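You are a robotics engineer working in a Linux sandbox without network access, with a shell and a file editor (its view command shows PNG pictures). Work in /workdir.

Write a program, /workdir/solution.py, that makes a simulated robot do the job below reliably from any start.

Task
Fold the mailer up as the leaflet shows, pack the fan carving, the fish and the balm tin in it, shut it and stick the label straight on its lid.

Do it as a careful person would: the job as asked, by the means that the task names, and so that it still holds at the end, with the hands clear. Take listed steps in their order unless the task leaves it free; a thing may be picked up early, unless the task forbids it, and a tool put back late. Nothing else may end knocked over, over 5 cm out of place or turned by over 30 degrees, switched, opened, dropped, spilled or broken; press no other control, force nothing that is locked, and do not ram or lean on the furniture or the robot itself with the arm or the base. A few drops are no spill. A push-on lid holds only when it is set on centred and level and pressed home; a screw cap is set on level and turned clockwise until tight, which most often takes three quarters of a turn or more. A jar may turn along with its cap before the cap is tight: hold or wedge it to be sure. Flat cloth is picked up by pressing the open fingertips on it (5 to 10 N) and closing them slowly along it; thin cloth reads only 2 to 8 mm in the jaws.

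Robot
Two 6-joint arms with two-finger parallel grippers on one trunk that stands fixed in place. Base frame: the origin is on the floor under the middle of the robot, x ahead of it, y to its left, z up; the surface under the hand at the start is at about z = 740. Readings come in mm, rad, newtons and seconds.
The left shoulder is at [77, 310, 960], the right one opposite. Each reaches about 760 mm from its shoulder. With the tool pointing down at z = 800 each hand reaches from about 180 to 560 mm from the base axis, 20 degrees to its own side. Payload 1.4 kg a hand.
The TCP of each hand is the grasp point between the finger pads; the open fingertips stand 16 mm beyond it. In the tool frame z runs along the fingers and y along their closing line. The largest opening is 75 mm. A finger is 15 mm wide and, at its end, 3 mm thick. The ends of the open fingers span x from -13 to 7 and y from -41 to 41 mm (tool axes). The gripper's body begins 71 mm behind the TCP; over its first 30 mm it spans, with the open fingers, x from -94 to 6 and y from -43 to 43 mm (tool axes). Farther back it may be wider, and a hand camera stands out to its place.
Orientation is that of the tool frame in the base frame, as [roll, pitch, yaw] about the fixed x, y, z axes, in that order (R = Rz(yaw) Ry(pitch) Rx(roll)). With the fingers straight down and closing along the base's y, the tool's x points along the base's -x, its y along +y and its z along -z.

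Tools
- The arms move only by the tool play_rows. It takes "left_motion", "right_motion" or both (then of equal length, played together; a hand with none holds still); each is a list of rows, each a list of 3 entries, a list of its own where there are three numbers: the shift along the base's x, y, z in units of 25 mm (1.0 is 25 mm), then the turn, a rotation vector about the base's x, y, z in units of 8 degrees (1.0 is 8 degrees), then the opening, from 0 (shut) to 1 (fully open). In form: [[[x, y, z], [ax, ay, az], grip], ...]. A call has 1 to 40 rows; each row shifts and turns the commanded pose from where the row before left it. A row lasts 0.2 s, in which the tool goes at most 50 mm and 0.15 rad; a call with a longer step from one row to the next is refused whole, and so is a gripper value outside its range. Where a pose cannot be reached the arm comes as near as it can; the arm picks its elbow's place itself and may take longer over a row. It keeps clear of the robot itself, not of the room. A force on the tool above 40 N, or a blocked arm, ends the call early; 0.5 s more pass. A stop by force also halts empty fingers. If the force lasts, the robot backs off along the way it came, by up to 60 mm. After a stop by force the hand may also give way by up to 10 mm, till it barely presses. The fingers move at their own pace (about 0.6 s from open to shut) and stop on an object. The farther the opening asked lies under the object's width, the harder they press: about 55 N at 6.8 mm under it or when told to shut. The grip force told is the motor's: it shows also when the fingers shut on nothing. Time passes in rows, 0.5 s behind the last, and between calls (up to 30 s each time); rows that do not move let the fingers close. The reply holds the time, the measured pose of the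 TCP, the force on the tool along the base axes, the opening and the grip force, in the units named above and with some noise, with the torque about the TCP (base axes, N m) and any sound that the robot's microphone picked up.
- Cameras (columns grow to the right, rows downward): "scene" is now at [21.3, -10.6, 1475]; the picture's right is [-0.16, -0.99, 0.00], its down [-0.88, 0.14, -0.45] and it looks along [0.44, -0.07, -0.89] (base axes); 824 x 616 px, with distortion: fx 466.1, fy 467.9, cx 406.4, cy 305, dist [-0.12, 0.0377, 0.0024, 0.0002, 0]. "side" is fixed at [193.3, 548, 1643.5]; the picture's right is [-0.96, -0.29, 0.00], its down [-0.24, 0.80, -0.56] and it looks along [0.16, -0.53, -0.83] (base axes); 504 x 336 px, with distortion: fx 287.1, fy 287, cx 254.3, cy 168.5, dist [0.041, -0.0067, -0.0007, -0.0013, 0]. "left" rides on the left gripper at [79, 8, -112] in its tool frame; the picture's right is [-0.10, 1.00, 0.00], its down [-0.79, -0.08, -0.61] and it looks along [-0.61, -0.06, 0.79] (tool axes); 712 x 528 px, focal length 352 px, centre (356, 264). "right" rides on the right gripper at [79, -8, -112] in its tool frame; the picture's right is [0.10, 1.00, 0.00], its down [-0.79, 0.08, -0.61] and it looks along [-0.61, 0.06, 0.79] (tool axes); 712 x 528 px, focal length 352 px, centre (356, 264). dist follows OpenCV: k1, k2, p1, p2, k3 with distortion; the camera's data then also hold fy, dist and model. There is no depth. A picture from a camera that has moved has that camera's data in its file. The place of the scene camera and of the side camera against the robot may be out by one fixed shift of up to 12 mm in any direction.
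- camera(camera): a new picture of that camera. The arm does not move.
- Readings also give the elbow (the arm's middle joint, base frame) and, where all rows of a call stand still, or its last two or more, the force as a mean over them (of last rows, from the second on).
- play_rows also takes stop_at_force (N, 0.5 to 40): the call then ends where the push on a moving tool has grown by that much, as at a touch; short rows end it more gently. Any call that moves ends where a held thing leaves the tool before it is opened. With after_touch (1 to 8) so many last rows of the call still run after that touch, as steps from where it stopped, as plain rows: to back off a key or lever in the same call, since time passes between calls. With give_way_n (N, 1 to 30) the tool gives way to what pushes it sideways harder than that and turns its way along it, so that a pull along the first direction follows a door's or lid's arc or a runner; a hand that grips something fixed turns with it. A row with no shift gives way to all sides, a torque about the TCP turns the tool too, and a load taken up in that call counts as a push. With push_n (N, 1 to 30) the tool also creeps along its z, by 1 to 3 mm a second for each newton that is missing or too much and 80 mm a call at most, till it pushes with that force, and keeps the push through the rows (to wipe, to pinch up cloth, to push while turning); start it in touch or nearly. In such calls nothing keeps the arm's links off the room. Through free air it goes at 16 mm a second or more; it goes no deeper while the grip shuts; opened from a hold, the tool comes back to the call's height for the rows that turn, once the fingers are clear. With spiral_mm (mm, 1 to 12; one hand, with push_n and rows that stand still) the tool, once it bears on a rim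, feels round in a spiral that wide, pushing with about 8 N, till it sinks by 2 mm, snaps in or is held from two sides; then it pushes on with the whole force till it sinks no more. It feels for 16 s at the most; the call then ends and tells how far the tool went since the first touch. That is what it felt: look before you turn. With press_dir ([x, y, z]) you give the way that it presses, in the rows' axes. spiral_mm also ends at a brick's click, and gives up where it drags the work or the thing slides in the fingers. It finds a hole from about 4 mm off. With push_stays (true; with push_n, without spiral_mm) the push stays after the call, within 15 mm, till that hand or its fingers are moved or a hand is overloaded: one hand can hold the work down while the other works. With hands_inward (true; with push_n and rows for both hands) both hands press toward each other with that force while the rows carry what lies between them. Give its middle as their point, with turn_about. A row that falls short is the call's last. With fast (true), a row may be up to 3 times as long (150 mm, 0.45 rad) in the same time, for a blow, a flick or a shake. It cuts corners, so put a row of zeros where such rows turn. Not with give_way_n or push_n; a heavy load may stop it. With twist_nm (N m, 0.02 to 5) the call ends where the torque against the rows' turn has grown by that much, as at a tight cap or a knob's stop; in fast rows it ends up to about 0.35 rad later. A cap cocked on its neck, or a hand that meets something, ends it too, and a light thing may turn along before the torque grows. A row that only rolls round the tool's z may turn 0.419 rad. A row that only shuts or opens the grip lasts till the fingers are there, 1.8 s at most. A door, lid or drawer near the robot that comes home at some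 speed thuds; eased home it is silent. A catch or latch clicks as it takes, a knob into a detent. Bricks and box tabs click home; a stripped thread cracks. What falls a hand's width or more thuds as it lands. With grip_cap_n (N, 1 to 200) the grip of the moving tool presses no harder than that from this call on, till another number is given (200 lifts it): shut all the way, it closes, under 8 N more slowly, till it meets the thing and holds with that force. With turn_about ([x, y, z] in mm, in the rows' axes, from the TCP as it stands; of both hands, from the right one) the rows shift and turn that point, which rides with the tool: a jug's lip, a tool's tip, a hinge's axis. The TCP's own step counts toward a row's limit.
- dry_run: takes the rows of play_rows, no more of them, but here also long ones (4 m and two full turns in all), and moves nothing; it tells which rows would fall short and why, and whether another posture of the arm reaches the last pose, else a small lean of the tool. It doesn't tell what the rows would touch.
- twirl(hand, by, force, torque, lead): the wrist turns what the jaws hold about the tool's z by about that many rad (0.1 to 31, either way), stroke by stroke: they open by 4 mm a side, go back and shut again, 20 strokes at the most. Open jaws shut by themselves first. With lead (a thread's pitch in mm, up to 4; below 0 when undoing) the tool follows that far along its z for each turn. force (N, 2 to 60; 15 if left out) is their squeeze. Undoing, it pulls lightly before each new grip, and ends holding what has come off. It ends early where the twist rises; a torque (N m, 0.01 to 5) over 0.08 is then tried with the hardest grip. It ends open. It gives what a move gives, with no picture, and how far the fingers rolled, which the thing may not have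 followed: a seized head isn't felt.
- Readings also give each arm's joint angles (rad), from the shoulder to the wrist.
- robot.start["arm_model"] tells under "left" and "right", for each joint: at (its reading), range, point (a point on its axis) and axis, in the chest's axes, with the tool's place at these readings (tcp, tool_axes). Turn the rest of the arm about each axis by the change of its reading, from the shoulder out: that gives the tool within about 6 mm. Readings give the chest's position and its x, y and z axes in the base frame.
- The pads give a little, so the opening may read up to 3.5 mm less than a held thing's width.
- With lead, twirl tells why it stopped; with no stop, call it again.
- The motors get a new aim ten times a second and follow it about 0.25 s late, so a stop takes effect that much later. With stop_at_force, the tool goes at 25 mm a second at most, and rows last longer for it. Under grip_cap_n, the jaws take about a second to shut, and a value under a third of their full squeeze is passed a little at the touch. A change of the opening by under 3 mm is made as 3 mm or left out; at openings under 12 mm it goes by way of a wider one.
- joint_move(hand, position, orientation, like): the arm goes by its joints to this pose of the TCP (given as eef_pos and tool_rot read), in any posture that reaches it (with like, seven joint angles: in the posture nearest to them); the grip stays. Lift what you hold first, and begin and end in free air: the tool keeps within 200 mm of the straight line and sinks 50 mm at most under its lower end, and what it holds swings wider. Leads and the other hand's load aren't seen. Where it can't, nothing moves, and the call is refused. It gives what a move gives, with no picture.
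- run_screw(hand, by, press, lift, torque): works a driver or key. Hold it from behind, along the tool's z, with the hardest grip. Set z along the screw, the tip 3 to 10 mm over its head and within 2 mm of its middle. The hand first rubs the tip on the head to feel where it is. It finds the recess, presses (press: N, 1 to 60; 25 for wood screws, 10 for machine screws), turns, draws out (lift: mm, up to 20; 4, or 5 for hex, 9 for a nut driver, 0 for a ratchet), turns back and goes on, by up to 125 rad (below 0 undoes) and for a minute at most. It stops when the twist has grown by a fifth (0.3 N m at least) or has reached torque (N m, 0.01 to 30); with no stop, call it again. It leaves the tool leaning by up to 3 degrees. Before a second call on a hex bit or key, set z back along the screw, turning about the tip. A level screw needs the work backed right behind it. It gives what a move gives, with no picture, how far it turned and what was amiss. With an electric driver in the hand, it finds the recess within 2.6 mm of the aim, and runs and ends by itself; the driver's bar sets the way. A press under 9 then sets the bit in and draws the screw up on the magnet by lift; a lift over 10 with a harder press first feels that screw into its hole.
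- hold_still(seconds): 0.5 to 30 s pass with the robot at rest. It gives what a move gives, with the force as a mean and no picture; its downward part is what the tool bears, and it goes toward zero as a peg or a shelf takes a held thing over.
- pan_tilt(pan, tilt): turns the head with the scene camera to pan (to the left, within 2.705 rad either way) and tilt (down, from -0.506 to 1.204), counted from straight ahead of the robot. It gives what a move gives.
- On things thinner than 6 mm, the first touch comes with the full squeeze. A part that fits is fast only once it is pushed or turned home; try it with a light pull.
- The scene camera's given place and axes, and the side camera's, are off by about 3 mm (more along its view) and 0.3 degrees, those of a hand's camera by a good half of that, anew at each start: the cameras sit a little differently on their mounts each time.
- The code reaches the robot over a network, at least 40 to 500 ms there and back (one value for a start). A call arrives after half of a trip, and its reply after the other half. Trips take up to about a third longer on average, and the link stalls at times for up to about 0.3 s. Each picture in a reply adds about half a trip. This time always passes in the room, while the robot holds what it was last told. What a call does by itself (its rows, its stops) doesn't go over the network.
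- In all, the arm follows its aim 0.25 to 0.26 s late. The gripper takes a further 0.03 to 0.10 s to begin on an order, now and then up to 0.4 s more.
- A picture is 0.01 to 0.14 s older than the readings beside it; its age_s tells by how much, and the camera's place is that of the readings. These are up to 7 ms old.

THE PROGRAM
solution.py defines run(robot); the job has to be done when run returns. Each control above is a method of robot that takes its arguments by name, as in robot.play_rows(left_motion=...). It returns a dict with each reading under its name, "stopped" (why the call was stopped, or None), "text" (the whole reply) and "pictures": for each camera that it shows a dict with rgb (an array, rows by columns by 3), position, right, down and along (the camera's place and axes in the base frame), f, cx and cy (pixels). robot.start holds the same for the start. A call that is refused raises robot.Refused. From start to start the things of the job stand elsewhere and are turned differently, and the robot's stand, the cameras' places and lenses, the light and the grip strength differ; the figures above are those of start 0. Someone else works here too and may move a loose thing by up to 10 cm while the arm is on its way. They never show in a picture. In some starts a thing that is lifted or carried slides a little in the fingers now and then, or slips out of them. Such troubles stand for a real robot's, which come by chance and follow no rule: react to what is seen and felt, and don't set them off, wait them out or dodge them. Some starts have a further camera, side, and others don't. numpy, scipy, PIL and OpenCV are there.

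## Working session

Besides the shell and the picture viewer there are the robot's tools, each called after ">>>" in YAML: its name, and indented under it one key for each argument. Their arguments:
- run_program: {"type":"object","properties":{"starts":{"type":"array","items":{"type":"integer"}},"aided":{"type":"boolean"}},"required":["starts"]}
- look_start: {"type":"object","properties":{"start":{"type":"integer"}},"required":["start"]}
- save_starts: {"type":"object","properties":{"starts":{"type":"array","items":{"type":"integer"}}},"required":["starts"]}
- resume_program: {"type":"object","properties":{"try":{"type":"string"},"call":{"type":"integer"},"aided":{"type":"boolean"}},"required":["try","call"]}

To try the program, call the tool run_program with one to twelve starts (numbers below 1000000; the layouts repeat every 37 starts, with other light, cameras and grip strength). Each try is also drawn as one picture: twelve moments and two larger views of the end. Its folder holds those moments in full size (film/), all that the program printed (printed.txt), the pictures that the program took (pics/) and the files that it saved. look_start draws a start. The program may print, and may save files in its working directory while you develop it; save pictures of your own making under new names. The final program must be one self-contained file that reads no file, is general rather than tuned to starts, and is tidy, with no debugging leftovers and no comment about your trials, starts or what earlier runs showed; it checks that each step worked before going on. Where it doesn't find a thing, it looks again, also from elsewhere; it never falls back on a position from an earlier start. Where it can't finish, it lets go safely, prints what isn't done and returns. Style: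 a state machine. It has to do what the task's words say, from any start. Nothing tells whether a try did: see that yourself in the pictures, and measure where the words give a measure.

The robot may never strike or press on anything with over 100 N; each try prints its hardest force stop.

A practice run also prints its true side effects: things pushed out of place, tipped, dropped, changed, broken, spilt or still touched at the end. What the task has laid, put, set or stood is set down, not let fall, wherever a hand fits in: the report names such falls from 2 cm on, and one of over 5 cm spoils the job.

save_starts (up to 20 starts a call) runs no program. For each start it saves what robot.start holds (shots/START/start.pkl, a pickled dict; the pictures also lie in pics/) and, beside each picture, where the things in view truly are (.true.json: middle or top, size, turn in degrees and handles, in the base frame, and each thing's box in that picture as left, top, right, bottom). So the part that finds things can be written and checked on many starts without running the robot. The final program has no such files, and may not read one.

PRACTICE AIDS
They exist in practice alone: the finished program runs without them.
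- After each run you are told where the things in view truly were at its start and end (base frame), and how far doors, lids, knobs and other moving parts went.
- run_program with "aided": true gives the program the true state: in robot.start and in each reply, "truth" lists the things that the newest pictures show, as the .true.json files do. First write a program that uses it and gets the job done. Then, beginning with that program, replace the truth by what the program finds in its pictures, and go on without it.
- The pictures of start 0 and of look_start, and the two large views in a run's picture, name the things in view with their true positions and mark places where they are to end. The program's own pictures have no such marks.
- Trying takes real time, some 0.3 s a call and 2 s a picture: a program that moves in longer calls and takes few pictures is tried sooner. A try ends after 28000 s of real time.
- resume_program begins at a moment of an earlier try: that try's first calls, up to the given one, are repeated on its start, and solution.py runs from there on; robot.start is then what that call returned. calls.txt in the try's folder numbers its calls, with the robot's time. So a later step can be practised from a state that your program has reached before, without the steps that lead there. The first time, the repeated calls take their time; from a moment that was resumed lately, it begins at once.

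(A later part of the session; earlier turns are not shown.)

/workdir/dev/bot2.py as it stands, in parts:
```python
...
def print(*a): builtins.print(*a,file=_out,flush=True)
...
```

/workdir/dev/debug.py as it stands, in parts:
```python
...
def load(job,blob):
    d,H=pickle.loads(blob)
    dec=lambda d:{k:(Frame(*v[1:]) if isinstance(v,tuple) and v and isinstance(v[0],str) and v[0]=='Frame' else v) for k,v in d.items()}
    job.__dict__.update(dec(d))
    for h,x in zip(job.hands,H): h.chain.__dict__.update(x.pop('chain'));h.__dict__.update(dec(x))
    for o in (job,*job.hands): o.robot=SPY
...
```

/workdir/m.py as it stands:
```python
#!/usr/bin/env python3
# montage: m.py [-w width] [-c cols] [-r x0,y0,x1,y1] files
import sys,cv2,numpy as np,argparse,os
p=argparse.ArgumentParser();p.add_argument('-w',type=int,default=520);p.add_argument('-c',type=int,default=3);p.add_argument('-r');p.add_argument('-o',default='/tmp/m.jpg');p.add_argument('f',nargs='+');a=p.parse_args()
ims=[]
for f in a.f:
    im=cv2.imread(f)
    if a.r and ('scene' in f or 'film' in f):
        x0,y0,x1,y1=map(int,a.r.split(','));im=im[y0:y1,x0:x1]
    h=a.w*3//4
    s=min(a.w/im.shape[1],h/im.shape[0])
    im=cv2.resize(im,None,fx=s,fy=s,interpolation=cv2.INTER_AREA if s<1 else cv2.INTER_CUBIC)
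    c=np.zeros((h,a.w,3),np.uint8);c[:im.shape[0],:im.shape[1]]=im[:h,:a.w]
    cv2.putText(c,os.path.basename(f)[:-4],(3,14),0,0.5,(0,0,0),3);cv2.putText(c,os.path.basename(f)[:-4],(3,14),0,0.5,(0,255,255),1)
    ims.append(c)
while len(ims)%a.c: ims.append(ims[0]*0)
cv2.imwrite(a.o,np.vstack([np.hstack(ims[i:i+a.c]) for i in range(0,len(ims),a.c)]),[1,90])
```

```bash
cd /workdir && python3 - <<'E'
import pickle,numpy as np
log=pickle.load(open('runs/020_start28/log.pkl','rb'))
for n,k,r in log:
    if 80<=n<=116 and k=='play_rows': print(n,r['clock'],r['left_eef_pos'],r['left_joint angles'],r['right_eef_pos'])
print([r for n,k,r in log if n==112][0]['text'][:1500])
E
sed -n 100,116p runs/020_start28/calls.txt
```

```text
81 107.5 [337.2, -115.5, 788.9] [0.965, 0.789, 0.0, 1.536, 0.34, 1.466, -0.201] [379.2, -177.1, 834.5]
83 109.2 [321.5, -122.5, 755.9] [0.986, 0.852, 0.0, 1.571, 0.246, 1.412, -0.265] [406.9, -158.2, 832.8]
85 111.2 [318.1, -130.1, 755.9] [0.99, 0.857, 0.0, 1.571, 0.22, 1.379, -0.276] [323.8, -246.0, 855.1]
87 112.9 [318.1, -130.1, 755.8] [0.99, 0.857, 0.0, 1.571, 0.22, 1.379, -0.274] [334.6, -368.5, 794.3]
89 114.0 [318.1, -130.1, 755.8] [0.99, 0.857, 0.0, 1.571, 0.22, 1.379, -0.274] [330.5, -366.4, 767.3]
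91 115.7 [318.2, -130.1, 755.8] [0.99, 0.857, 0.0, 1.571, 0.22, 1.379, -0.274] [330.3, -367.0, 755.5]
93 117.7 [318.1, -129.9, 755.7] [0.99, 0.857, 0.0, 1.571, 0.222, 1.379, -0.274] [329.9, -362.7, 757.0]
95 119.6 [318.3, -129.4, 755.7] [0.99, 0.857, 0.0, 1.571, 0.223, 1.381, -0.272] [329.2, -341.4, 779.2]
97 120.5 [318.3, -129.4, 755.7] [0.99, 0.857, 0.0, 1.571, 0.223, 1.381, -0.272] [332.5, -363.8, 780.0]
99 122.1 [318.3, -129.4, 755.7] [0.99, 0.857, 0.0, 1.571, 0.223, 1.381, -0.272] [333.3, -308.1, 854.7]
102 125.0 [314.7, 32.9, 832.1] [0.709, 0.262, 0.0, 2.215, 0.164, 1.218, -0.518] [330.4, -307.4, 855.8]
104 128.9 [313.1, 33.2, 832.2] [0.71, 0.262, 0.0, 2.215, 0.169, 1.213, -0.524] [406.6, -141.4, 837.4]
106 131.2 [313.1, 33.1, 832.3] [0.71, 0.262, 0.0, 2.215, 0.169, 1.213, -0.525] [400.0, -142.1, 760.4]
108 132.2 [313.1, 33.1, 832.3] [0.71, 0.262, 0.0, 2.215, 0.169, 1.213, -0.525] [400.6, -142.7, 761.6]
110 134.0 [313.1, 33.1, 832.4] [0.71, 0.262, 0.0, 2.215, 0.169, 1.213, -0.525] [398.5, -144.1, 756.5]
112 137.5 [410.4, 12.0, 823.3] [0.637, 0.824, 0.0, 1.279, 0.909, 1.599, 0.691] [398.5, -144.3, 756.4]
114 138.7 [406.4, 13.9, 792.1] [0.637, 0.869, 0.0, 1.328, 0.833, 1.599, 0.7] [398.5, -144.3, 756.4]
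116 140.4 [406.5, 14.3, 773.3] [0.639, 0.897, 0.0, 1.356, 0.773, 1.602, 0.7] [398.5, -144.2, 756.4]
clock: 137.5
left_eef_pos: [410.4, 12.0, 823.3]
left_tool_rot: [-3.081, 0.117, -3.082]
left_wrist_force: [-5.6, 4.3, 0.2]
left_moment: [-0.03, -0.01, -0.03]
left_finger_gap: 45.1
left_finger_force: 0.1
left_joint angles: [0.637, 0.824, 0.0, 1.279, 0.909, 1.599, 0.691]
left_elbow: [232.0, 173.1, 1139.0]
right_eef_pos: [398.5, -144.3, 756.4]
right_tool_rot: [3.078, 0.583, -1.764]
right_wrist_force: [-5.1, -3.8, 28.6]
right_moment: [-0.2, -0.76, -0.2]
right_finger_gap: 58.8
right_finger_force: 0.1
right_joint angles: [0.288, 0.592, 0.0, 2.059, 0.257, 1.028, -1.044]
right_elbow: [220.0, -253.1, 1178.8]
left joints allow a turn about the tool's z of: [2.793, -1.222]
chest position: [-0.6, -0.1, 960.1]
chest axes: [[1.0, 0.0, 0.0005], [0.0, 1.0, 0.0], [-0.0005, 0.0, 1.0]]
head pan, tilt: [-0.099, 1.08]
stops so far: 1, the hardest at 40 N
100 122.2 s camera
101 122.4 s dry_run
102 125.0 s play_rows
103 125.1 s dry_run
104 128.9 s play_rows
105 129.0 s dry_run
106 131.2 s play_rows
107 131.3 s dry_run
108 132.2 s play_rows
109 132.3 s dry_run
110 134.0 s play_rows
111 134.1 s dry_run
112 137.5 s play_rows
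113 137.6 s dry_run
114 138.7 s play_rows
115 138.8 s dry_run
116 140.4 s play_rows
```

```bash
cd /workdir && python3 - <<'E'
import pickle,numpy as np
log=pickle.load(open('runs/020_start28/log.pkl','rb'))
for n,k,r in log:
    if 54<=n<=104 and k=='play_rows': print(n,r['clock'],r['left_eef_pos'],r['left_tool_rot'],r['left_wrist_force'],r['right_eef_pos'],r['right_wrist_force'])
t=[r for n,k,r in log if n==83][0]
print([k for k in t]);print(t['text'][-300:])
E
```

```text
54 79.4 [344.3, -96.4, 788.8] [-3.124, -0.004, 2.374] [-2.3, 2.0, 2.3] [288.8, -447.0, 934.4] [2.1, -0.6, 0.1]
56 83.6 [403.2, -84.8, 779.3] [-3.082, 0.52, 1.847] [5.4, -5.0, -2.8] [288.8, -446.9, 934.5] [1.0, -0.6, -0.1]
58 85.3 [401.6, -81.6, 751.3] [-3.082, 0.515, 1.844] [-6.3, 6.3, 29.1] [288.7, -446.9, 934.5] [1.4, -0.9, -0.8]
60 87.9 [401.3, -81.6, 750.8] [-3.08, 0.515, 1.843] [-5.6, 6.1, 27.9] [416.4, -256.8, 801.6] [-4.5, -0.4, 1.6]
62 89.0 [401.3, -81.7, 750.8] [-3.08, 0.515, 1.843] [-4.8, 5.5, 27.3] [412.5, -255.9, 769.7] [0.2, -0.2, 2.4]
64 90.7 [401.4, -81.8, 750.8] [-3.08, 0.515, 1.843] [-5.5, 6.4, 27.6] [413.1, -256.2, 757.3] [-1.8, 0.4, 14.9]
66 92.7 [401.3, -81.7, 750.8] [-3.08, 0.515, 1.843] [-6.6, 7.2, 27.2] [412.6, -249.9, 758.7] [-4.8, -6.1, 4.2]
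68 94.6 [401.3, -81.7, 750.8] [-3.08, 0.515, 1.843] [-5.7, 5.5, 28.0] [413.3, -248.5, 770.0] [0.6, -6.7, -2.6]
70 95.5 [401.3, -81.8, 750.8] [-3.08, 0.515, 1.843] [-5.8, 5.9, 27.9] [417.1, -256.1, 774.2] [-1.6, 0.0, -2.2]
72 98.8 [402.2, -83.5, 755.3] [-3.08, 0.525, 1.843] [-3.3, 4.0, 7.5] [419.0, -274.1, 771.3] [0.5, -2.3, 4.3]
74 101.3 [403.1, -81.0, 755.5] [-3.086, 0.515, 1.845] [-2.2, 4.5, 7.5] [415.2, -232.8, 797.2] [2.8, -1.0, -2.5]
76 104.0 [403.1, -81.1, 755.5] [-3.088, 0.515, 1.845] [-1.7, 3.3, 8.2] [409.2, -171.0, 773.9] [0.2, 0.1, 2.2]
78 105.4 [403.1, -81.1, 755.5] [-3.088, 0.515, 1.845] [-0.8, 2.8, 8.4] [413.6, -150.7, 832.3] [-0.2, 0.1, -1.5]
81 107.5 [337.2, -115.5, 788.9] [3.141, 0.488, 1.95] [12.7, 5.3, -5.3] [379.2, -177.1, 834.5] [-3.3, -9.4, 4.1]
83 109.2 [321.5, -122.5, 755.9] [-3.122, 0.497, 1.857] [-0.8, 3.3, 8.2] [406.9, -158.2, 832.8] [-2.5, -0.4, -0.6]
85 111.2 [318.1, -130.1, 755.9] [-3.103, 0.525, 1.838] [-1.4, 0.8, 3.5] [323.8, -246.0, 855.1] [4.2, 0.2, -0.8]
87 112.9 [318.1, -130.1, 755.8] [-3.101, 0.526, 1.84] [-1.7, 0.2, 3.2] [334.6, -368.5, 794.3] [-3.8, 1.1, 0.0]
89 114.0 [318.1, -130.1, 755.8] [-3.101, 0.526, 1.84] [-0.4, 0.5, 4.0] [330.5, -366.4, 767.3] [-0.9, -0.3, 2.3]
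91 115.7 [318.2, -130.1, 755.8] [-3.101, 0.526, 1.84] [-1.2, -0.2, 2.8] [330.3, -367.0, 755.5] [0.1, -0.5, 21.0]
93 117.7 [318.1, -129.9, 755.7] [-3.101, 0.523, 1.841] [0.6, 0.9, 4.3] [329.9, -362.7, 757.0] [2.7, -10.2, 10.7]
95 119.6 [318.3, -129.4, 755.7] [-3.101, 0.522, 1.843] [-1.4, 1.4, 4.0] [329.2, -341.4, 779.2] [0.6, -0.2, -3.1]
97 120.5 [318.3, -129.4, 755.7] [-3.101, 0.522, 1.843] [-0.1, 1.4, 4.1] [332.5, -363.8, 780.0] [-3.4, 1.5, 1.8]
99 122.1 [318.3, -129.4, 755.7] [-3.101, 0.522, 1.843] [-0.6, 1.2, 5.0] [333.3, -308.1, 854.7] [0.6, -0.8, -2.1]
102 125.0 [314.7, 32.9, 832.1] [-3.11, 0.602, 1.833] [2.1, -2.3, -0.6] [330.4, -307.4, 855.8] [0.5, -1.1, -2.4]
104 128.9 [313.1, 33.2, 832.2] [-3.107, 0.6, 1.827] [1.7, -1.1, -2.4] [406.6, -141.4, 837.4] [-1.0, 0.2, 2.1]
['stopped', 'text', 'clock', 'left_eef_pos', 'left_tool_rot', 'left_wrist_force', 'left_moment', 'left_finger_gap', 'left_finger_force', 'left_joint angles', 'left_elbow', 'right_eef_pos', 'right_tool_rot', 'right_wrist_force', 'right_moment', 'right_finger_gap', 'right_finger_force', 'right_joint angles', 'right_elbow', "left joints allow a turn about the tool's z of", 'chest position', 'chest axes', 'head pan, tilt', 'stops so far', 'truth']
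38, 1.414, 0.295]
right_elbow: [212.0, -256.2, 1185.1]
left joints allow a turn about the tool's z of: [0.175, -2.443]
chest position: [-0.1, -0.0, 960.1]
chest axes: [[1.0, 0.0, 0.0001], [0.0, 1.0, -0.0001], [-0.0001, 0.0001, 1.0]]
head pan, tilt: [-0.099, 1.08]
stops so far: 1, the hardest at 40 N
```

```bash
cd /workdir && cat dev/e2.py dev/e3.py dev/x1.py; for r in 008 009 010 011 014 015; do echo == $r; f=$(ls runs/${r}_*/out.txt 2>/dev/null || ls runs/${r}_*/printed.txt); grep -v '^ ' $f | cut -c1-170 | head -40; done
```

```text
def run(robot):
    b=Bot(robot)
    b.goj(right=([330,-50,1150],frame([0,1,0],[0,0,-1]),1))
    z=np.array([0.5,0.85,0.2]);z/=np.linalg.norm(z)
    c=np.array([260,-130,1230.]); v=c-[21,-10,1475]; v/=np.linalg.norm(v); z-=v*(z@v)
    R=frame(z,-np.cross(z,v)*np.sign(np.cross(z,v)[0]))
    b.goj(right=(c+R@[40,0,50],R,0)); b.cam('scene')
    R=frame(z,v)
    b.goj(right=(c+R@[40,0,50],R,0)); b.cam('scene')
    b.goj(right=(c+R@[40,0,50],R,1),tail=3); b.cam('scene')
    b.goj(right=([300,-200,950],DOWN,0))
    rng=np.random.default_rng(0)
    for h in ('right','left'):
        k=0
        while k<14:
            p=np.array([330,-120,850])+rng.uniform(-1,1,3)*[90,130,30]
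            R=Rz(SIDE[h]*-rng.uniform(-30,130))@Ry(rng.uniform(-30,25))@Rx(rng.uniform(-25,25))@DOWN
            if margin(ik(h,p,R))<8: continue
            if min((p+R@np.array(x))[0] for x in ([100,0,-112],[-94,43,-71],[-94,-43,-71]))<200: continue
            b.goj(**{h:(p,R,0)},tail=2); b.cam(h); k+=1
        b.goj(**{h:([300,400*SIDE[h],950],DOWN,0)})
    pickle.dump(b.log,open('log.pkl','wb'))
def run(robot):
    b=Bot4(robot,CAL0)
    C=np.array([294,-123,740.]);M=Rz(0.6)
    W=lambda u,v,z:C+M@[u,v,z]
    R=M@Rx(25)@DOWN
    b.jnt('right',W(0,-265,30),R,0);b.cam('scene')
    RL=Rz(-70)@Ry(-25)@DOWN
    b.jnt('left',W(90,20,40),RL,1)
    b.lin('left',W(90,20,8))
    b.lin('left',W(90,20,-2),step=4);b.show('left')
    Z=np.array([0,0,1.]);rng=np.random.default_rng(1)
    u,hv,r=90,95,57.5
    for k in range(40):
        tilt=[3,10,17,25][k%4];zo=[-0.5,-1.2,-2,-3,-4][k%5];F=[9,14][k//20]
        C,M=true_pose(b)
        g=0.6;R=M@Rx(tilt)@DOWN;o=-R@[0,-37.5*g,0]
        d=lambda a:M@[0,-np.cos(np.radians(a)),np.sin(np.radians(a))]
        Hn=W(u,-hv,1.5)
        b.lin('right',Hn+d(0)*(r+6)+[0,0,12]+o,R,g)
        if k==0:b.cam('right')
        z=b.touch('right',Hn+d(0)*(r+5)+o+[0,0,2]);zz=z-o[2]-740;o[2]=z-Hn[2]
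        b.path(right=[(Hn+d(0)*(r+5-i)+o+Z*zo,R,g,-d(0)*i*F/5) for i in range(6)])
        e=b.true('right')[0]-(Hn+d(0)*r+o);f=b.last['right_wrist_force']
        b.path(right=[(Hn+d(a)*r+o,R,g,-d(a)*8) for a in np.arange(0,10.1,2.5)])
        e2=b.true('right')[0]-b.aim['right'][0]
        print(tilt,zo,F,'z%.1f'%zz,e[1:],f[1:],e2[1].round(1),[round(t['now']) for t in b.last['truth'] if t['name']=='mailer right back ear'])
        b.lin('right',Hn+d(10)*(r+10)+o)
    pickle.dump(b.log,open('log.pkl','wb'))
def hold(h,box,u,w,heading=60,pitch=25):
    h.fly(box,u=u,w=w,z=40,heading=heading,pitch=pitch,gap=75)
    h.sweep([dict(z=10),dict(z=CARD,push=[0,0,-14],speed=3)])
def touch(h):
    h.sweep([dict(z=7),dict(z=-4,speed=3)])
    return h.where()[2]+0.06*h.force[2]
def experiment(job):
    job.find_blank()
    job.dbg=(raw_true(),job.box); job.dbg=[(f.x,f.y,f.yaw) for f in job.dbg]
    for h in job.hands: job.survey(h)
    save(job,'calibrated')
    L,R=job.hands;box=job.box
    hold(L,box,0,165);show(L,'hold')
    R.fly(box,u=137,w=105,z=40,heading=90,roll=6,gap=45,finger=OUTER)
    z=touch(R);show(R,'touch %.1f'%z);snap('right')
    R.sweep([dict(z=z-3.5),dict(u=132,push=[-11,0,0],speed=1)]);show(R,'press')
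    def arc(a,r,F,**k): return dict(u=61.5+r*cos(a),z=z+r*sin(a),push=[-F*cos(a),0,-F*sin(a)],**k)
    R.sweep([arc(a,70.5,8) for a in np.arange(0,11,2.5)]);show(R,10)
    R.sweep([arc(a,70.5,8) for a in np.arange(15,31,5)]);show(R,30)
    R.sweep([arc(a,70.5,7) for a in np.arange(35,46,5)]);show(R,45);snap('right');snap()
    save(job,'45')
    for a in range(55,120,10):
        R.sweep([arc(a,63,0,roll=min(6,66-a))],speed=5);show(R,a)
    snap();snap('right')
    R.go(w=190,speed=10);show(R,'out');snap()
== 008
--- y25
z3.7 r t17 at [ 293.4 -377.9  742.8] err [-1.9  2.1  3.8] F [1.0, -3.7, 15.6] gap 0.0 | [294.0, -123.0, 741.0] -89.0 0 
2 r t23 at [ 297.5 -371.9  745.7] err [  2.2 -11.   -2.9] F [-0.1, -5.5, -2.9] gap 0.0 | [294.0, -123.0, 741.0] -89.0 0 
5 r t25 at [ 297.1 -360.7  756.9] err [ 1.9 -0.3  1. ] F [0.0, -0.7, -3.7] gap 0.0 | [294.0, -123.0, 741.0] -89.0 0 
12 r t27 at [ 297.  -358.6  773.4] err [ 1.7 -0.7  0.6] F [0.1, -1.6, -3.2] gap 0.0 | [294.0, -123.0, 741.0] -89.0 0 
--- y10
z2.8 r t34 at [ 293.8 -378.8  741.8] err [-1.5  1.2  2.8] F [-0.2, -2.0, 17.5] gap 0.0 | [294.0, -123.0, 741.0] -89.0 0 
2 r t40 at [ 294.2 -371.7  747.3] err [ -1.  -10.8  -0.4] F [-1.5, -6.2, -3.2] gap 0.0 | [294.0, -123.0, 741.0] -89.0 0 Ri=1 Rt=1 Ro=1
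5 r t42 at [ 294.5 -371.4  754.8] err [ -0.8 -10.9  -0.2] F [-0.6, -5.4, -3.4] gap 0.0 | [294.0, -123.0, 741.0] -89.0 0 Ri=2 Rt=2 Ro=2
12 r t44 at [ 296.8 -357.5  773. ] err [1.6 0.4 1.1] F [3.1, -2.7, -2.7] gap 0.0 | [294.0, -123.0, 741.0] -89.0 0 Ri=1
--- y50
z5.3 r t52 at [ 296.2 -379.4  744.8] err [0.9 0.6 5.8] F [-0.4, -3.0, 9.3] gap 0.0 | [294.0, -123.0, 741.0] -89.0 0 Ri=1
2 r t58 at [ 293.8 -369.7  745.8] err [-1.4 -8.8 -4.4] F [0.5, -12.7, 3.2] gap 0.0 | [294.0, -123.0, 741.0] -89.0 0 
5 r t60 at [ 294.2 -370.4  749.1] err [ -1.1 -10.   -8.4] F [0.7, -9.5, -3.9] gap 0.0 | [294.0, -123.0, 741.0] -89.0 0 Ri=1 Rt=1
12 r t62 at [ 294.4 -368.   765.9] err [ -0.8 -10.1  -8.6] F [1.8, -7.2, -2.3] gap 0.0 | [294.0, -123.0, 741.0] -89.0 0 Ri=6 Rt=6 Ro=1
--- -x45
--- +x15
z4.0 r t72 at [ 293.7 -381.3  743. ] err [-1.7  3.7  4. ] F [-1.1, -4.0, 15.4] gap 0.0 | [294.0, -123.0, 741.0] -89.0 0 
2 r t79 at [ 296.2 -367.   749.5] err [ 0.9 -1.1  0.4] F [-0.7, -1.0, -3.6] gap 0.0 | [294.0, -123.0, 741.0] -89.0 0 
5 r t80 at [ 296.5 -366.6  757.9] err [ 1.2 -1.2  1.3] F [1.1, -1.9, -2.5] gap 0.0 | [294.0, -123.0, 741.0] -89.0 0 
12 r t82 at [ 295.9 -363.3  774.9] err [ 0.6 -0.5  0.8] F [0.1, -1.7, -3.2] gap 0.0 | [294.0, -123.0, 741.0] -89.0 0 
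--- +x50
STOP stopped in row 4 (right hand): the force on the tool passed its limit at 42 N (the readings are from after the stop); the commanded pose is now the measured one
z39.9 r t90 at [ 295.4 -384.   779.1] err [0. 0. 0.] F [-1.0, -5.4, 14.3] gap 0.0 | [294.0, -123.0, 741.0] -89.0 0 
2 r t97 at [ 290.8 -360.4  782. ] err [-4.5  5.5 -3. ] F [1.6, -2.8, -3.4] gap 0.0 | [294.0, -123.0, 741.0] -89.0 0 
5 r t98 at [ 290.7 -360.6  787.8] err [-4.6  4.9 -4.8] F [2.0, -2.8, -2.7] gap 0.0 | [294.0, -123.0, 741.0] -89.0 0 
12 r t100 at [ 292.7 -359.2  803.3] err [-2.5  3.7 -6.8] F [0.2, -1.5, -3.3] gap 0.0 | [294.0, -123.0, 741.0] -89.0 0 
== 009
o[ 0.  28.7 26.2] r t17 at [ 383.6 -249.7  767. ] err [-1.4  1.1  3.4] F [-1.9, -2.8, 11.6] gap 74.1 | [294.0, -123.0, 741.0] -89.0 0 
10 r t22 at [ 385.2 -235.7  783.1] err [0.2 9.2 5.4] F [2.3, -1.4, -3.8] gap 74.4 | [294.0, -123.0, 741.0] -89.0 0 
25 r t24 at [ 385.1 -231.6  795.9] err [0.1 8.8 3.9] F [4.5, -2.1, -1.4] gap 74.4 | [294.0, -123.0, 741.0] -89.0 0 
50 r t26 at [ 381.4 -219.7  812.2] err [-3.6  5.6  0.4] F [3.6, -1.8, -3.1] gap 74.4 | [294.0, -123.0, 741.0] -89.0 0 
free r t28 at [ 387.2 -238.4  827.6] err [ 2.2 -0.3  0.5] F [1.6, -0.2, -3.7] gap 74.4 | [294.0, -123.0, 741.0] -89.0 0 
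under r t31 at [ 382.6 -233.   775. ] err [-2.4  0.1 -0.6] F [4.6, -2.3, -3.2] gap 74.4 | [294.0, -123.0, 741.0] -89.0 0 
90 r t35 at [ 383.2 -187.7  812.6] err [-1.8  0.6 -0.6] F [4.1, -1.3, -3.3] gap 74.4 | [294.0, -123.0, 741.0] -89.0 0 
free r t39 at [ 386.9 -231.9  784. ] err [ 1.9 -0.8  0.7] F [-3.6, 1.1, 2.5] gap 74.4 | [294.0, -123.0, 741.0] -89.0 0 
10s r t50 at [ 387.3 -231.9  783.2] err [ 2.3 -0.8 -0.1] F [-2.5, 0.2, 2.2] gap 74.4 | [294.0, -124.0, 741.0] -89.0 0 
120 r t54 at [ 382.9 -165.3  806.3] err [-2.1  0.3 -0.9] F [-0.3, -0.8, 2.0] gap 74.4 | [294.0, -124.0, 741.0] -89.0 0 
free r t60 at [ 387.5 -232.3  783.4] err [ 2.5 -1.2  0.1] F [-3.3, 1.2, 2.1] gap 74.4 | [294.0, -124.0, 741.0] -89.0 0 
10s r t70 at [ 387.8 -232.5  782.8] err [ 2.8 -1.4 -0.5] F [-1.7, 0.4, 2.0] gap 74.4 | [294.0, -124.0, 741.0] -89.0 0 
150 r t76 at [ 383.5 -149.5  789.6] err [-1.5 -0.5 -0.9] F [-0.2, -1.2, 2.3] gap 74.4 | [294.0, -124.0, 741.0] -89.0 0 
free r t82 at [ 386.1 -219.2  803.2] err [ 1.1 -1.6  0.6] F [-3.4, 2.0, 1.8] gap 74.4 | [294.0, -124.0, 741.0] -89.0 0 
10s r t93 at [ 386.  -219.3  802.9] err [ 1.  -1.8  0.3] F [-1.3, 0.8, 1.2] gap 74.4 | [295.0, -124.0, 741.0] -89.0 0 
165 r t98 at [ 383.9 -145.2  778.4] err [-1.1 -0.8 -1.1] F [-1.9, -1.6, 2.6] gap 74.4 | [295.0, -124.0, 741.0] -89.0 0 
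free r t104 at [ 386.4 -218.6  802.7] err [ 1.4 -1.1  0.1] F [-4.8, 1.2, 1.7] gap 74.4 | [295.0, -124.0, 741.0] -89.0 0 
10s r t115 at [ 386.7 -219.1  802.4] err [ 1.7 -1.5 -0.2] F [-2.5, 0.1, 1.8] gap 74.4 | [295.0, -125.0, 741.0] -89.0 0 
o[ 0.  28.7 28. ] r t122 at [ 294.4 -348.3  768.5] err [-1.4  1.   4.9] F [2.3, -6.0, 16.4] gap 74.1 | [295.0, -125.0, 741.0] -89.0 0 
10 r t126 at [ 294.6 -341.2  784.3] err [-1.2  2.   1.8] F [0.4, -6.2, -2.0] gap 74.7 | [295.0, -125.0, 741.0] -89.0 0 Ri=3 Rt=3 Ro=2
25 r t128 at [ 294.2 -337.7  799.1] err [-1.6 -0.5 -2. ] F [2.7, -5.8, -3.0] gap 74.7 | [295.0, -125.0, 741.0] -89.0 0 Ri=6 Rt=6 Ro=5
50 r t131 at [ 293.7 -322.6  821.6] err [-2.1 -5.1 -5.4] F [1.7, -7.1, -0.4] gap 74.7 | [295.0, -125.0, 741.0] -89.0 0 Ri=16 Rt=21 Ro=3
free r t133 at [ 298.4 -333.5  839.5] err [ 2.5 -3.2 -2.7] F [1.0, 0.4, -2.8] gap 74.4 | [295.0, -125.0, 741.0] -89.0 0 Ri=1 Rt=4
under r t136 at [ 294.7 -330.8  781. ] err [-1.1  0.6  0.6] F [3.0, -3.2, -2.5] gap 74.4 | [295.0, -125.0, 741.0] -89.0 0 Ri=1 Rt=4
90 r t140 at [ 295.  -269.6  832. ] err [-0.8 -0.4 -0.5] F [3.7, -3.2, -1.5] gap 74.4 | [295.0, -125.0, 741.0] -89.0 0 Rt=4 Ri=1
free r t144 at [ 297.4 -329.9  791.1] err [ 1.5 -1.5  0.1] F [-2.7, 2.5, 1.8] gap 74.4 | [295.0, -125.0, 741.0] -89.0 0 Ri=1 Rt=4
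10s r t154 at [ 297.9 -330.4  790.7] err [ 2.  -2.  -0.3] F [-0.9, 0.9, 2.7] gap 74.4 | [295.0, -125.0, 741.0] -89.0 0 Ri=1 Rt=4
120 r t159 at [ 295.  -238.7  823.7] err [-0.8 -0.9 -0.3] F [-0.7, -0.5, 2.3] gap 74.4 | [295.0, -125.0, 741.0] -89.0 0 Rt=4 Ri=1
free r t164 at [ 297.7 -330.3  790.6] err [ 1.9 -1.8 -0.4] F [-3.0, 3.1, 1.7] gap 74.4 | [295.0, -125.0, 741.0] -89.0 0 Ri=1 Rt=4
10s r t175 at [ 298.  -331.   790.1] err [ 2.2 -2.5 -0.9] F [-0.2, 1.2, 1.2] gap 74.4 | [295.0, -125.0, 741.0] -89.0 0 Ri=1 Rt=4
150 r t181 at [ 293.9 -215.9  800.1] err [-1.9 -1.2 -0.9] F [-0.5, -1.3, 2.0] gap 74.4 | [295.0, -125.0, 741.0] -89.0 0 Rt=4 Ri=1
free r t187 at [ 297.1 -311.1  817. ] err [ 1.3 -1.4 -0.7] F [-2.6, 3.8, 1.7] gap 74.4 | [295.0, -126.0, 741.0] -89.0 0 Ri=1 Rt=4
10s r t197 at [ 297.4 -311.6  816.7] err [ 1.6 -1.9 -1. ] F [-1.0, 1.9, 1.0] gap 74.4 | [295.0, -126.0, 741.0] -89.0 0 Ri=1 Rt=4
165 r t203 at [ 293.8 -210.   784.8] err [-2.  -1.6 -1. ] F [-1.9, 0.5, 2.0] gap 74.4 | [295.0, -126.0, 741.0] -89.0 0 Rt=4 Ri=1
free r t209 at [ 298.  -311.8  816.5] err [ 2.2 -2.  -1.3] F [-2.9, 2.1, 1.1] gap 74.4 | [295.0, -126.0, 741.0] -89.0 0 Ri=1 Rt=4
10s r t219 at [ 298.2 -312.3  816.2] err [ 2.4 -2.5 -1.5] F [-1.6, 1.7, 0.9] gap 74.4 | [295.0, -126.0, 741.0] -89.0 0 Ri=1 Rt=4
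== 010
--- 5
2.290490777438582
10 r t21 at [ 386.4 -239.5  755.1] err [ 1.4 11.7  0.8] F [0.8, -0.8, -3.1] gap 45.6 | [294.0, -123.0, 741.0] -89.0 0 Rbe=1
--- 12
2.5310433724759944
10 r t30 at [ 386.1 -239.8  759.8] err [ 1.2 11.9  2.6] F [1.0, -0.6, -3.4] gap 45.6 | [294.0, -123.0, 741.0] -89.0 0 
--- 20
2.8023051087464372
10 r t40 at [ 385.6 -242.   763.6] err [ 0.6 10.5  3.1] F [1.4, -0.7, -2.9] gap 45.6 | [294.0, -123.0, 741.0] -89.0 0 
--- 30
3.642202494335381
10 r t49 at [ 384.8 -242.9  769.6] err [-0.1 11.3  4.7] F [0.3, -1.1, -2.8] gap 45.6 | [294.0, -123.0, 741.0] -89.0 0 Rbe=1
--- 12
2.416665782123448
10 r t59 at [ 385.3 -249.3  757.3] err [0.3 2.3 0.2] F [0.6, -3.2, -3.8] gap 45.9 | [294.0, -124.0, 741.0] -89.0 0 Rbe=10
30 r t61 at [ 385.2 -243.   776. ] err [0.3 1.9 0.1] F [-0.1, -3.9, -2.4] gap 45.9 | [294.0, -124.0, 741.0] -89.0 0 Rbe=30
60 r t64 at [ 385.5 -222.5  795.9] err [ 0.5  1.3 -1. ] F [0.1, -1.8, -1.7] gap 45.6 | [294.0, -124.0, 741.0] -89.0 0 Rbe=60
90 r t68 at [ 385.  -200.6  801.4] err [-0.  -5.6 -3.2] F [-6.0, -2.7, 0.3] gap 45.6 | [294.0, -124.0, 741.0] -89.0 0 Rbe=84
free r t69 at [ 390.8 -197.5  824.8] err [ 5.8 -2.5  0.2] F [1.3, -0.3, -1.7] gap 45.6 | [294.0, -124.0, 741.0] -89.0 0 Rbe=42
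10s r t80 at [ 388.3 -197.5  825.9] err [ 3.4 -2.5  1.3] F [1.7, -0.1, -1.0] gap 45.6 | [294.0, -124.0, 741.0] -89.0 0 Rbe=42
under r t84 at [ 385.  -261.1  749.2] err [ 0.   0.8 -0.2] F [3.5, -1.6, -2.3] gap 0.0 | [295.0, -124.0, 741.0] -89.0 0 Rbe=42
120 r t90 at [ 384.8 -194.8  780.2] err [-0.2 -0.5 -0.7] F [-0.3, -1.6, 2.2] gap 0.0 | [295.0, -124.0, 741.0] -89.0 0 Rbe=123
free r t93 at [ 388.2 -260.6  758.1] err [ 3.2 -0.8  1. ] F [-2.3, 0.6, 1.9] gap 0.0 | [295.0, -124.0, 741.0] -89.0 0 Rbe=63
10s r t104 at [ 389.  -260.9  757.5] err [ 4.  -1.1  0.5] F [-1.3, 0.9, 0.9] gap 0.0 | [295.0, -124.0, 741.0] -89.0 0 Rbe=63
150 r t110 at [ 384.5 -178.7  763.6] err [-0.5 -1.  -0.6] F [-5.4, -1.4, 2.9] gap 0.0 | [295.0, -124.0, 741.0] -89.0 0 Rbe=154
free r t114 at [ 389.3 -261.   757.9] err [ 4.3 -1.2  0.8] F [-0.3, 0.6, 3.1] gap 0.0 | [295.0, -124.0, 741.0] -89.0 0 Rbe=82
10s r t125 at [ 389.6 -261.2  757. ] err [ 4.6 -1.4 -0.1] F [0.1, 1.1, 1.2] gap 0.0 | [295.0, -125.0, 741.0] -89.0 0 Rbe=82
165 r t131 at [ 384.9 -174.1  752.5] err [-0.1 -1.  -0.8] F [-1.4, -0.9, 3.1] gap 0.0 | [295.0, -125.0, 741.0] -89.0 0 Rbe=170
free r t135 at [ 389.  -258.8  760.9] err [ 4.  -0.5  0.2] F [-3.7, 1.1, 2.1] gap 0.0 | [295.0, -125.0, 741.0] -89.0 0 Rbe=92
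10s r t146 at [ 389.7 -259.5  760.3] err [ 4.7 -1.2 -0.4] F [-2.1, 0.8, 1.5] gap 0.0 | [295.0, -125.0, 741.0] -89.0 0 Rbe=92
--- 12
2.364017437491941
10 r t157 at [ 503.9 -235.4  760.4] err [ 3.  13.3  2.3] F [2.2, -0.9, -2.9] gap 44.7 | [296.0, -125.0, 741.0] -88.0 0 Rw=1 Rbe=92
30 r t159 at [ 502.9 -229.2  778.3] err [ 2.  12.  -0.4] F [0.9, 0.8, -3.1] gap 44.7 | [296.0, -125.0, 741.0] -88.0 0 Rw=1 Rbe=92
60 r t162 at [ 503.3 -211.4  799.4] err [ 2.4  6.5 -2.7] F [0.0, -0.4, -2.4] gap 44.7 | [296.0, -125.0, 741.0] -88.0 0 Rw=1 Rbe=92
90 r t166 at [ 503.1 -189.1  805. ] err [ 2.2 -3.  -5.5] F [-8.3, -2.2, 0.3] gap 44.7 | [296.0, -125.0, 741.0] -88.0 0 Rw=1 Rbe=92
free r t167 at [ 506.9 -186.8  830.1] err [ 6.  -0.7 -0.5] F [1.7, 0.7, -1.9] gap 44.7 | [296.0, -125.0, 741.0] -88.0 0 Rw=1 Rbe=92
10s r t178 at [ 504.5 -187.1  831.8] err [ 3.6 -0.9  1.3] F [2.2, 0.3, -1.0] gap 44.7 | [296.0, -126.0, 741.0] -88.0 0 Rw=1 Rbe=92
under r t183 at [ 502.  -258.   749.1] err [ 1.1  0.8 -1.3] F [6.8, -1.7, -3.2] gap 0.0 | [296.0, -126.0, 741.0] -88.0 0 Rw=1 Rbe=92
120 r t188 at [ 502.8 -181.5  785. ] err [ 1.9  0.8 -1.1] F [-5.1, -0.1, 1.1] gap 0.0 | [296.0, -126.0, 741.0] -88.0 0 Rw=1 Rbe=92
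== 011
3 -0.5 9 z2.1 [3.1 1.3] [-5.2, 3.4] 3.0 [8]
10 -1.2 9 z2.6 [3.5 0.8] [-6.0, -0.5] 3.2 [9]
17 -2 9 z2.8 [3.5 0.6] [-6.2, 4.0] 4.7 [0]
25 -3 9 z3.2 [4.  0.6] [-6.4, 4.3] 12.2 [1]
3 -4 9 z2.0 [-1.9 -0.1] [-8.2, 12.5] 3.2 [9]
10 -0.5 9 z2.6 [4.  1.8] [-6.3, -0.2] 11.2 [0]
17 -1.2 9 z2.7 [3.8 1. ] [-5.9, 2.7] 12.8 [1]
25 -2 9 z3.3 [3.6 0.8] [-6.6, 3.4] 12.5 [1]
3 -3 9 z2.2 [ 3.  -0.4] [-5.4, 8.1] 2.9 [9]
10 -4 9 z2.5 [-1.9 -0.9] [-7.9, 14.3] 3.6 [9]
17 -0.5 9 z2.7 [4.  1.1] [-6.2, -1.5] 13.0 [1]
25 -1.2 9 z3.1 [3.7 1.4] [-6.1, 0.6] 12.1 [1]
3 -2 9 z2.2 [3.7 0.4] [-4.6, 3.3] 3.3 [10]
10 -3 9 z2.6 [ 0.4 -0.5] [-7.5, 8.4] 3.7 [10]
17 -4 9 z2.7 [-1.5 -0.4] [-11.0, 9.4] 13.6 [1]
25 -0.5 9 z3.2 [3.8 1.6] [-6.5, -1.1] 12.0 [1]
3 -1.2 9 z2.1 [3.4 1.2] [-4.5, 2.5] 12.0 [1]
10 -2 9 z2.5 [3.6 1. ] [-5.7, 1.2] 3.3 [11]
17 -3 9 z2.7 [3.5 0.6] [-5.9, 4.8] 13.0 [1]
25 -4 9 z3.3 [3.7 0.6] [-7.4, 3.3] 12.3 [1]
3 -0.5 14 z2.2 [4.5 2.6] [-8.0, 2.7] 11.4 [1]
10 -1.2 14 z2.6 [5. 2.] [-7.4, -3.7] 3.4 [11]
17 -2 14 z2.8 [4.9 1.2] [-9.2, 1.0] 13.4 [1]
25 -3 14 z3.3 [4.8 1.1] [-9.7, 1.6] 11.8 [1]
3 -4 14 z2.6 [ 4.6 -0.1] [-8.3, 5.1] 3.3 [11]
10 -0.5 14 z2.7 [25.6  7.2] [-1.2, -2.0] 18.8 [0]
17 -1.2 14 z2.9 [5.  1.8] [-9.2, -2.7] 12.9 [1]
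25 -2 14 z3.4 [4.5 1.6] [-9.5, 0.5] 12.0 [1]
3 -3 14 z2.3 [4.2 0.1] [-7.4, 3.9] 3.0 [12]
10 -4 14 z2.4 [ 4.8 -0.1] [-9.1, 9.8] 3.3 [11]
17 -0.5 14 z3.1 [4.7 2. ] [-8.1, -1.9] 13.7 [1]
25 -1.2 14 z3.4 [4.7 1.8] [-10.1, -0.9] 12.0 [1]
3 -2 14 z2.2 [4.6 1.2] [-8.0, 0.5] 12.0 [1]
10 -3 14 z2.5 [4.9 0.3] [-9.7, 7.0] 3.8 [12]
17 -4 14 z3.1 [5.  0.7] [-10.4, 5.2] 13.2 [0]
25 -0.5 14 z3.3 [21.3 10.5] [0.3, -0.8] 16.1 [0]
3 -1.2 14 z2.5 [5.1 1.9] [-8.5, 0.8] 11.6 [1]
10 -2 14 z2.9 [5.3 2.5] [-8.7, -0.5] 14.0 [0]
17 -3 14 z3.1 [5.2 1. ] [-8.4, 0.6] 14.2 [1]
25 -4 14 z3.6 [5.  1.2] [-9.9, 1.0] 12.7 [1]
== 014
44 hold l t72 at [-25.8  42.8   3.9] miss [-0.8 -2.2  1.1] F [ 2.2 -1.9  4.8] gap 0.0 | [341.0, -123.0, 741.0] -86.0 0 
46 touch 2.0 r t79 at [134.1 105.1   1.1] miss [-3.9 -0.9  5.1] F [-3.2  0.8 15. ] gap 44.0 | [341.0, -122.0, 741.0] -86.0 0 
47 press r t81 at [130.8 104.4   1.4] miss [-1.2 -1.6  3. ] F [ 1.  -0.6 10.3] gap 44.8 | [341.0, -122.0, 741.0] -86.0 0 
48 10 r t83 at [108.6 106.   10.8] miss [-22.3   0.   -3.4] F [ 5.5  1.  -2.8] gap 44.4 | [336.0, -124.0, 741.0] -88.0 0 
49 30 r t84 at [ 98.3 106.5  32. ] miss [-24.3   0.5  -5.2] F [ 5.1  1.9 -1.6] gap 44.4 | [336.0, -124.0, 741.0] -88.0 0 
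50 45 r t85 at [ 94.3 105.   46.6] miss [-17.1  -1.   -5.2] F [ 5.2  0.8 -1.5] gap 44.4 | [336.0, -124.0, 741.0] -88.0 0 
51 pic right 
52 pic scene 
== saved 52 45 t85
53 55 r t87 at [ 95.9 103.1  51.7] miss [-1.8 -2.9 -1.9] F [ 6.3  2.5 -1.8] gap 44.4 | [336.0, -124.0, 741.0] -88.0 0 
54 65 r t88 at [ 85.5 106.3  58.4] miss [-2.7  0.3 -0.7] F [ 4.3  0.5 -1.2] gap 44.4 | [336.0, -124.0, 741.0] -88.0 0 
55 75 r t90 at [ 72.4 106.9  61.1] miss [-5.4  0.9 -1.7] F [ 3.5  1.6 -2. ] gap 44.4 | [336.0, -124.0, 741.0] -88.0 0 
56 85 r t91 at [ 61.8 107.5  62.2] miss [-5.2  1.5 -2.5] F [ 3.2  0.3 -1.1] gap 44.4 | [336.0, -124.0, 741.0] -88.0 0 
57 95 r t92 at [ 51.1 106.8  61.1] miss [-4.9  0.8 -3.6] F [ 2.3  1.2 -1.8] gap 44.4 | [336.0, -124.0, 741.0] -88.0 0 
58 105 r t93 at [ 40.9 107.   58.4] miss [-4.3  1.  -4.4] F [ 1.1 -0.2  3.7] gap 44.4 | [336.0, -124.0, 741.0] -88.0 0 
59 115 r t94 at [ 27.9 108.5  51.9] miss [-6.9  2.5 -7.2] F [ 0.4 -0.2  3. ] gap 44.4 | [336.0, -124.0, 741.0] -88.0 0 
60 pic scene 
61 pic right 
62 out r t97 at [ 31.6 190.3  55.2] miss [-3.2  0.3 -3.8] F [0.1 0.  3.2] gap 44.4 | [336.0, -124.0, 741.0] -88.0 0 
63 pic scene 
64 pic right 
== saved 64 out t97
== 015
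45 hold l t73 at [40.4 23.8  7.8] miss [ 0.4 -6.2  0.7] F [ 2.9 -1.7  4.9] gap 59.6 | [346.0, -132.0, 741.0] -86.0 0 
50 lift 4.8 r t84 at [-111.8   34.6   29.9] miss [20.9 -5.4  9.3] F [ 0.1  0.4 -3.5] gap 55.1 | [346.0, -132.0, 741.0] -86.0 0 
54 lift 4.8 r t90 at [-107.5   33.6   31.6] miss [25.3 -6.4 11. ] F [-0.3 -0.2 -2.5] gap 55.1 | [346.0, -132.0, 741.0] -86.0 0 
58 lift 19.8 r t95 at [-106.4   32.9   62.9] miss [26.4 -7.1 27.4] F [ 0.7 -0.3 -3.2] gap 55.1 | [346.0, -132.0, 741.0] -86.0 0 
62 lift 36.3 r t101 at [-106.1   34.2   96.1] miss [26.6 -5.8 44. ] F [ 0.7 -0.2 -2.2] gap 55.1 | [346.0, -132.0, 741.0] -86.0 0 
Traceback (most recent call last):
<run_path>.Failed: a flap slips off the finger
```

```bash
cd /workdir && cat tool_sheet.py | head -30; ls runs/006_start0 runs/007_start0 | head -60; ls pics old | head -30; python3 -c "import mujoco" 2>&1 | tail -1
```

```text
import pickle,cv2,numpy as np,sys
ims=[]
for i in range(37):
    s=pickle.load(open(f'shots/{i}/start.pkl','rb'))
    im=s['pictures']['scene']['rgb'][:,:,::-1]
    print(i,im.shape,list(s['pictures']),s['head pan, tilt'],s['left_eef_pos'],s['right_eef_pos'],s['chest position'],s['pictures']['scene']['position'],s['pictures']['scene']['f'], s['pictures']['left']['f'],s['pictures']['left']['rgb'].shape)
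    im=cv2.resize(im,(520,390),interpolation=cv2.INTER_AREA).copy()
    cv2.putText(im,str(i),(5,25),0,0.9,(0,0,255),2)
    ims.append(im)
ims+= [ims[0]*0]*11
for k in range(3):
    g=np.vstack([np.hstack(ims[k*12+r*3:k*12+r*3+3]) for r in range(4)])
    cv2.imwrite(f'/tmp/sheet{k}.jpg',g)
s=pickle.load(open(f'shots/0/start.pkl','rb'))
im=s['pictures']['scene']['rgb'][:,:,::-1]
cv2.imwrite('/tmp/a.png',cv2.resize(im[0:190,250:500],None,fx=5,fy=5,interpolation=cv2.INTER_CUBIC))
cv2.imwrite('/tmp/b.png',cv2.resize(im[170:440,270:660],None,fx=3.5,fy=3.5,interpolation=cv2.INTER_CUBIC))
runs/006_start0:
calls.txt
film
film.png
log.pkl
pics
printed.txt
solution.py

runs/007_start0:
calls.txt
film
film.png
out.txt
pics
printed.txt
solution.py
old:
t1.py
t2.py
t3.py
t4.py
t5.py
t6.py
t7.py
t8.py
t9.py

pics:
```

```bash
cd /workdir && ls runs/00[3-7]_start0/pics | head -80; grep -l "330,-50,1150" runs/*/solution.py
```

```text
runs/003_start0/pics:
000_left.json
000_left.png
000_right.json
000_right.png
000_scene.json
000_scene.png
000_side.json
000_side.png
002_scene.json
002_scene.png
004_right.json
004_right.png
006_right.json
006_right.png
009_right.json
009_right.png
012_right.json
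012_right.png
014_right.json
014_right.png
015_scene.json
015_scene.png
018_left.json
018_left.png
020_right.json
020_right.png
021_scene.json
021_scene.png
022_side.json
022_side.png

runs/004_start0/pics:
000_left.json
000_left.png
000_right.json
000_right.png
000_scene.json
000_scene.png
000_side.json
000_side.png
004_scene.json
004_scene.png
006_scene.json
006_scene.png
008_scene.json
008_scene.png
012_right.json
012_right.png
015_right.json
015_right.png
018_right.json
018_right.png
020_right.json
020_right.png
023_right.json
023_right.png
025_right.json
025_right.png
028_right.json
028_right.png
031_right.json
031_right.png
033_right.json
033_right.png
036_right.json
036_right.png
038_right.json
038_right.png
041_right.json
041_right.png
043_right.json
043_right.png
046_right.json
046_right.png
050_left.json
050_left.png
052_left.json
052_left.png
055_left.json
runs/004_start0/solution.py
```

```bash
cd /workdir && python3 m.py -w 640 -c 2 runs/004_start0/pics/00[468]_scene.png runs/020_start28/c079_scene.png
```

```text
(no output)
```

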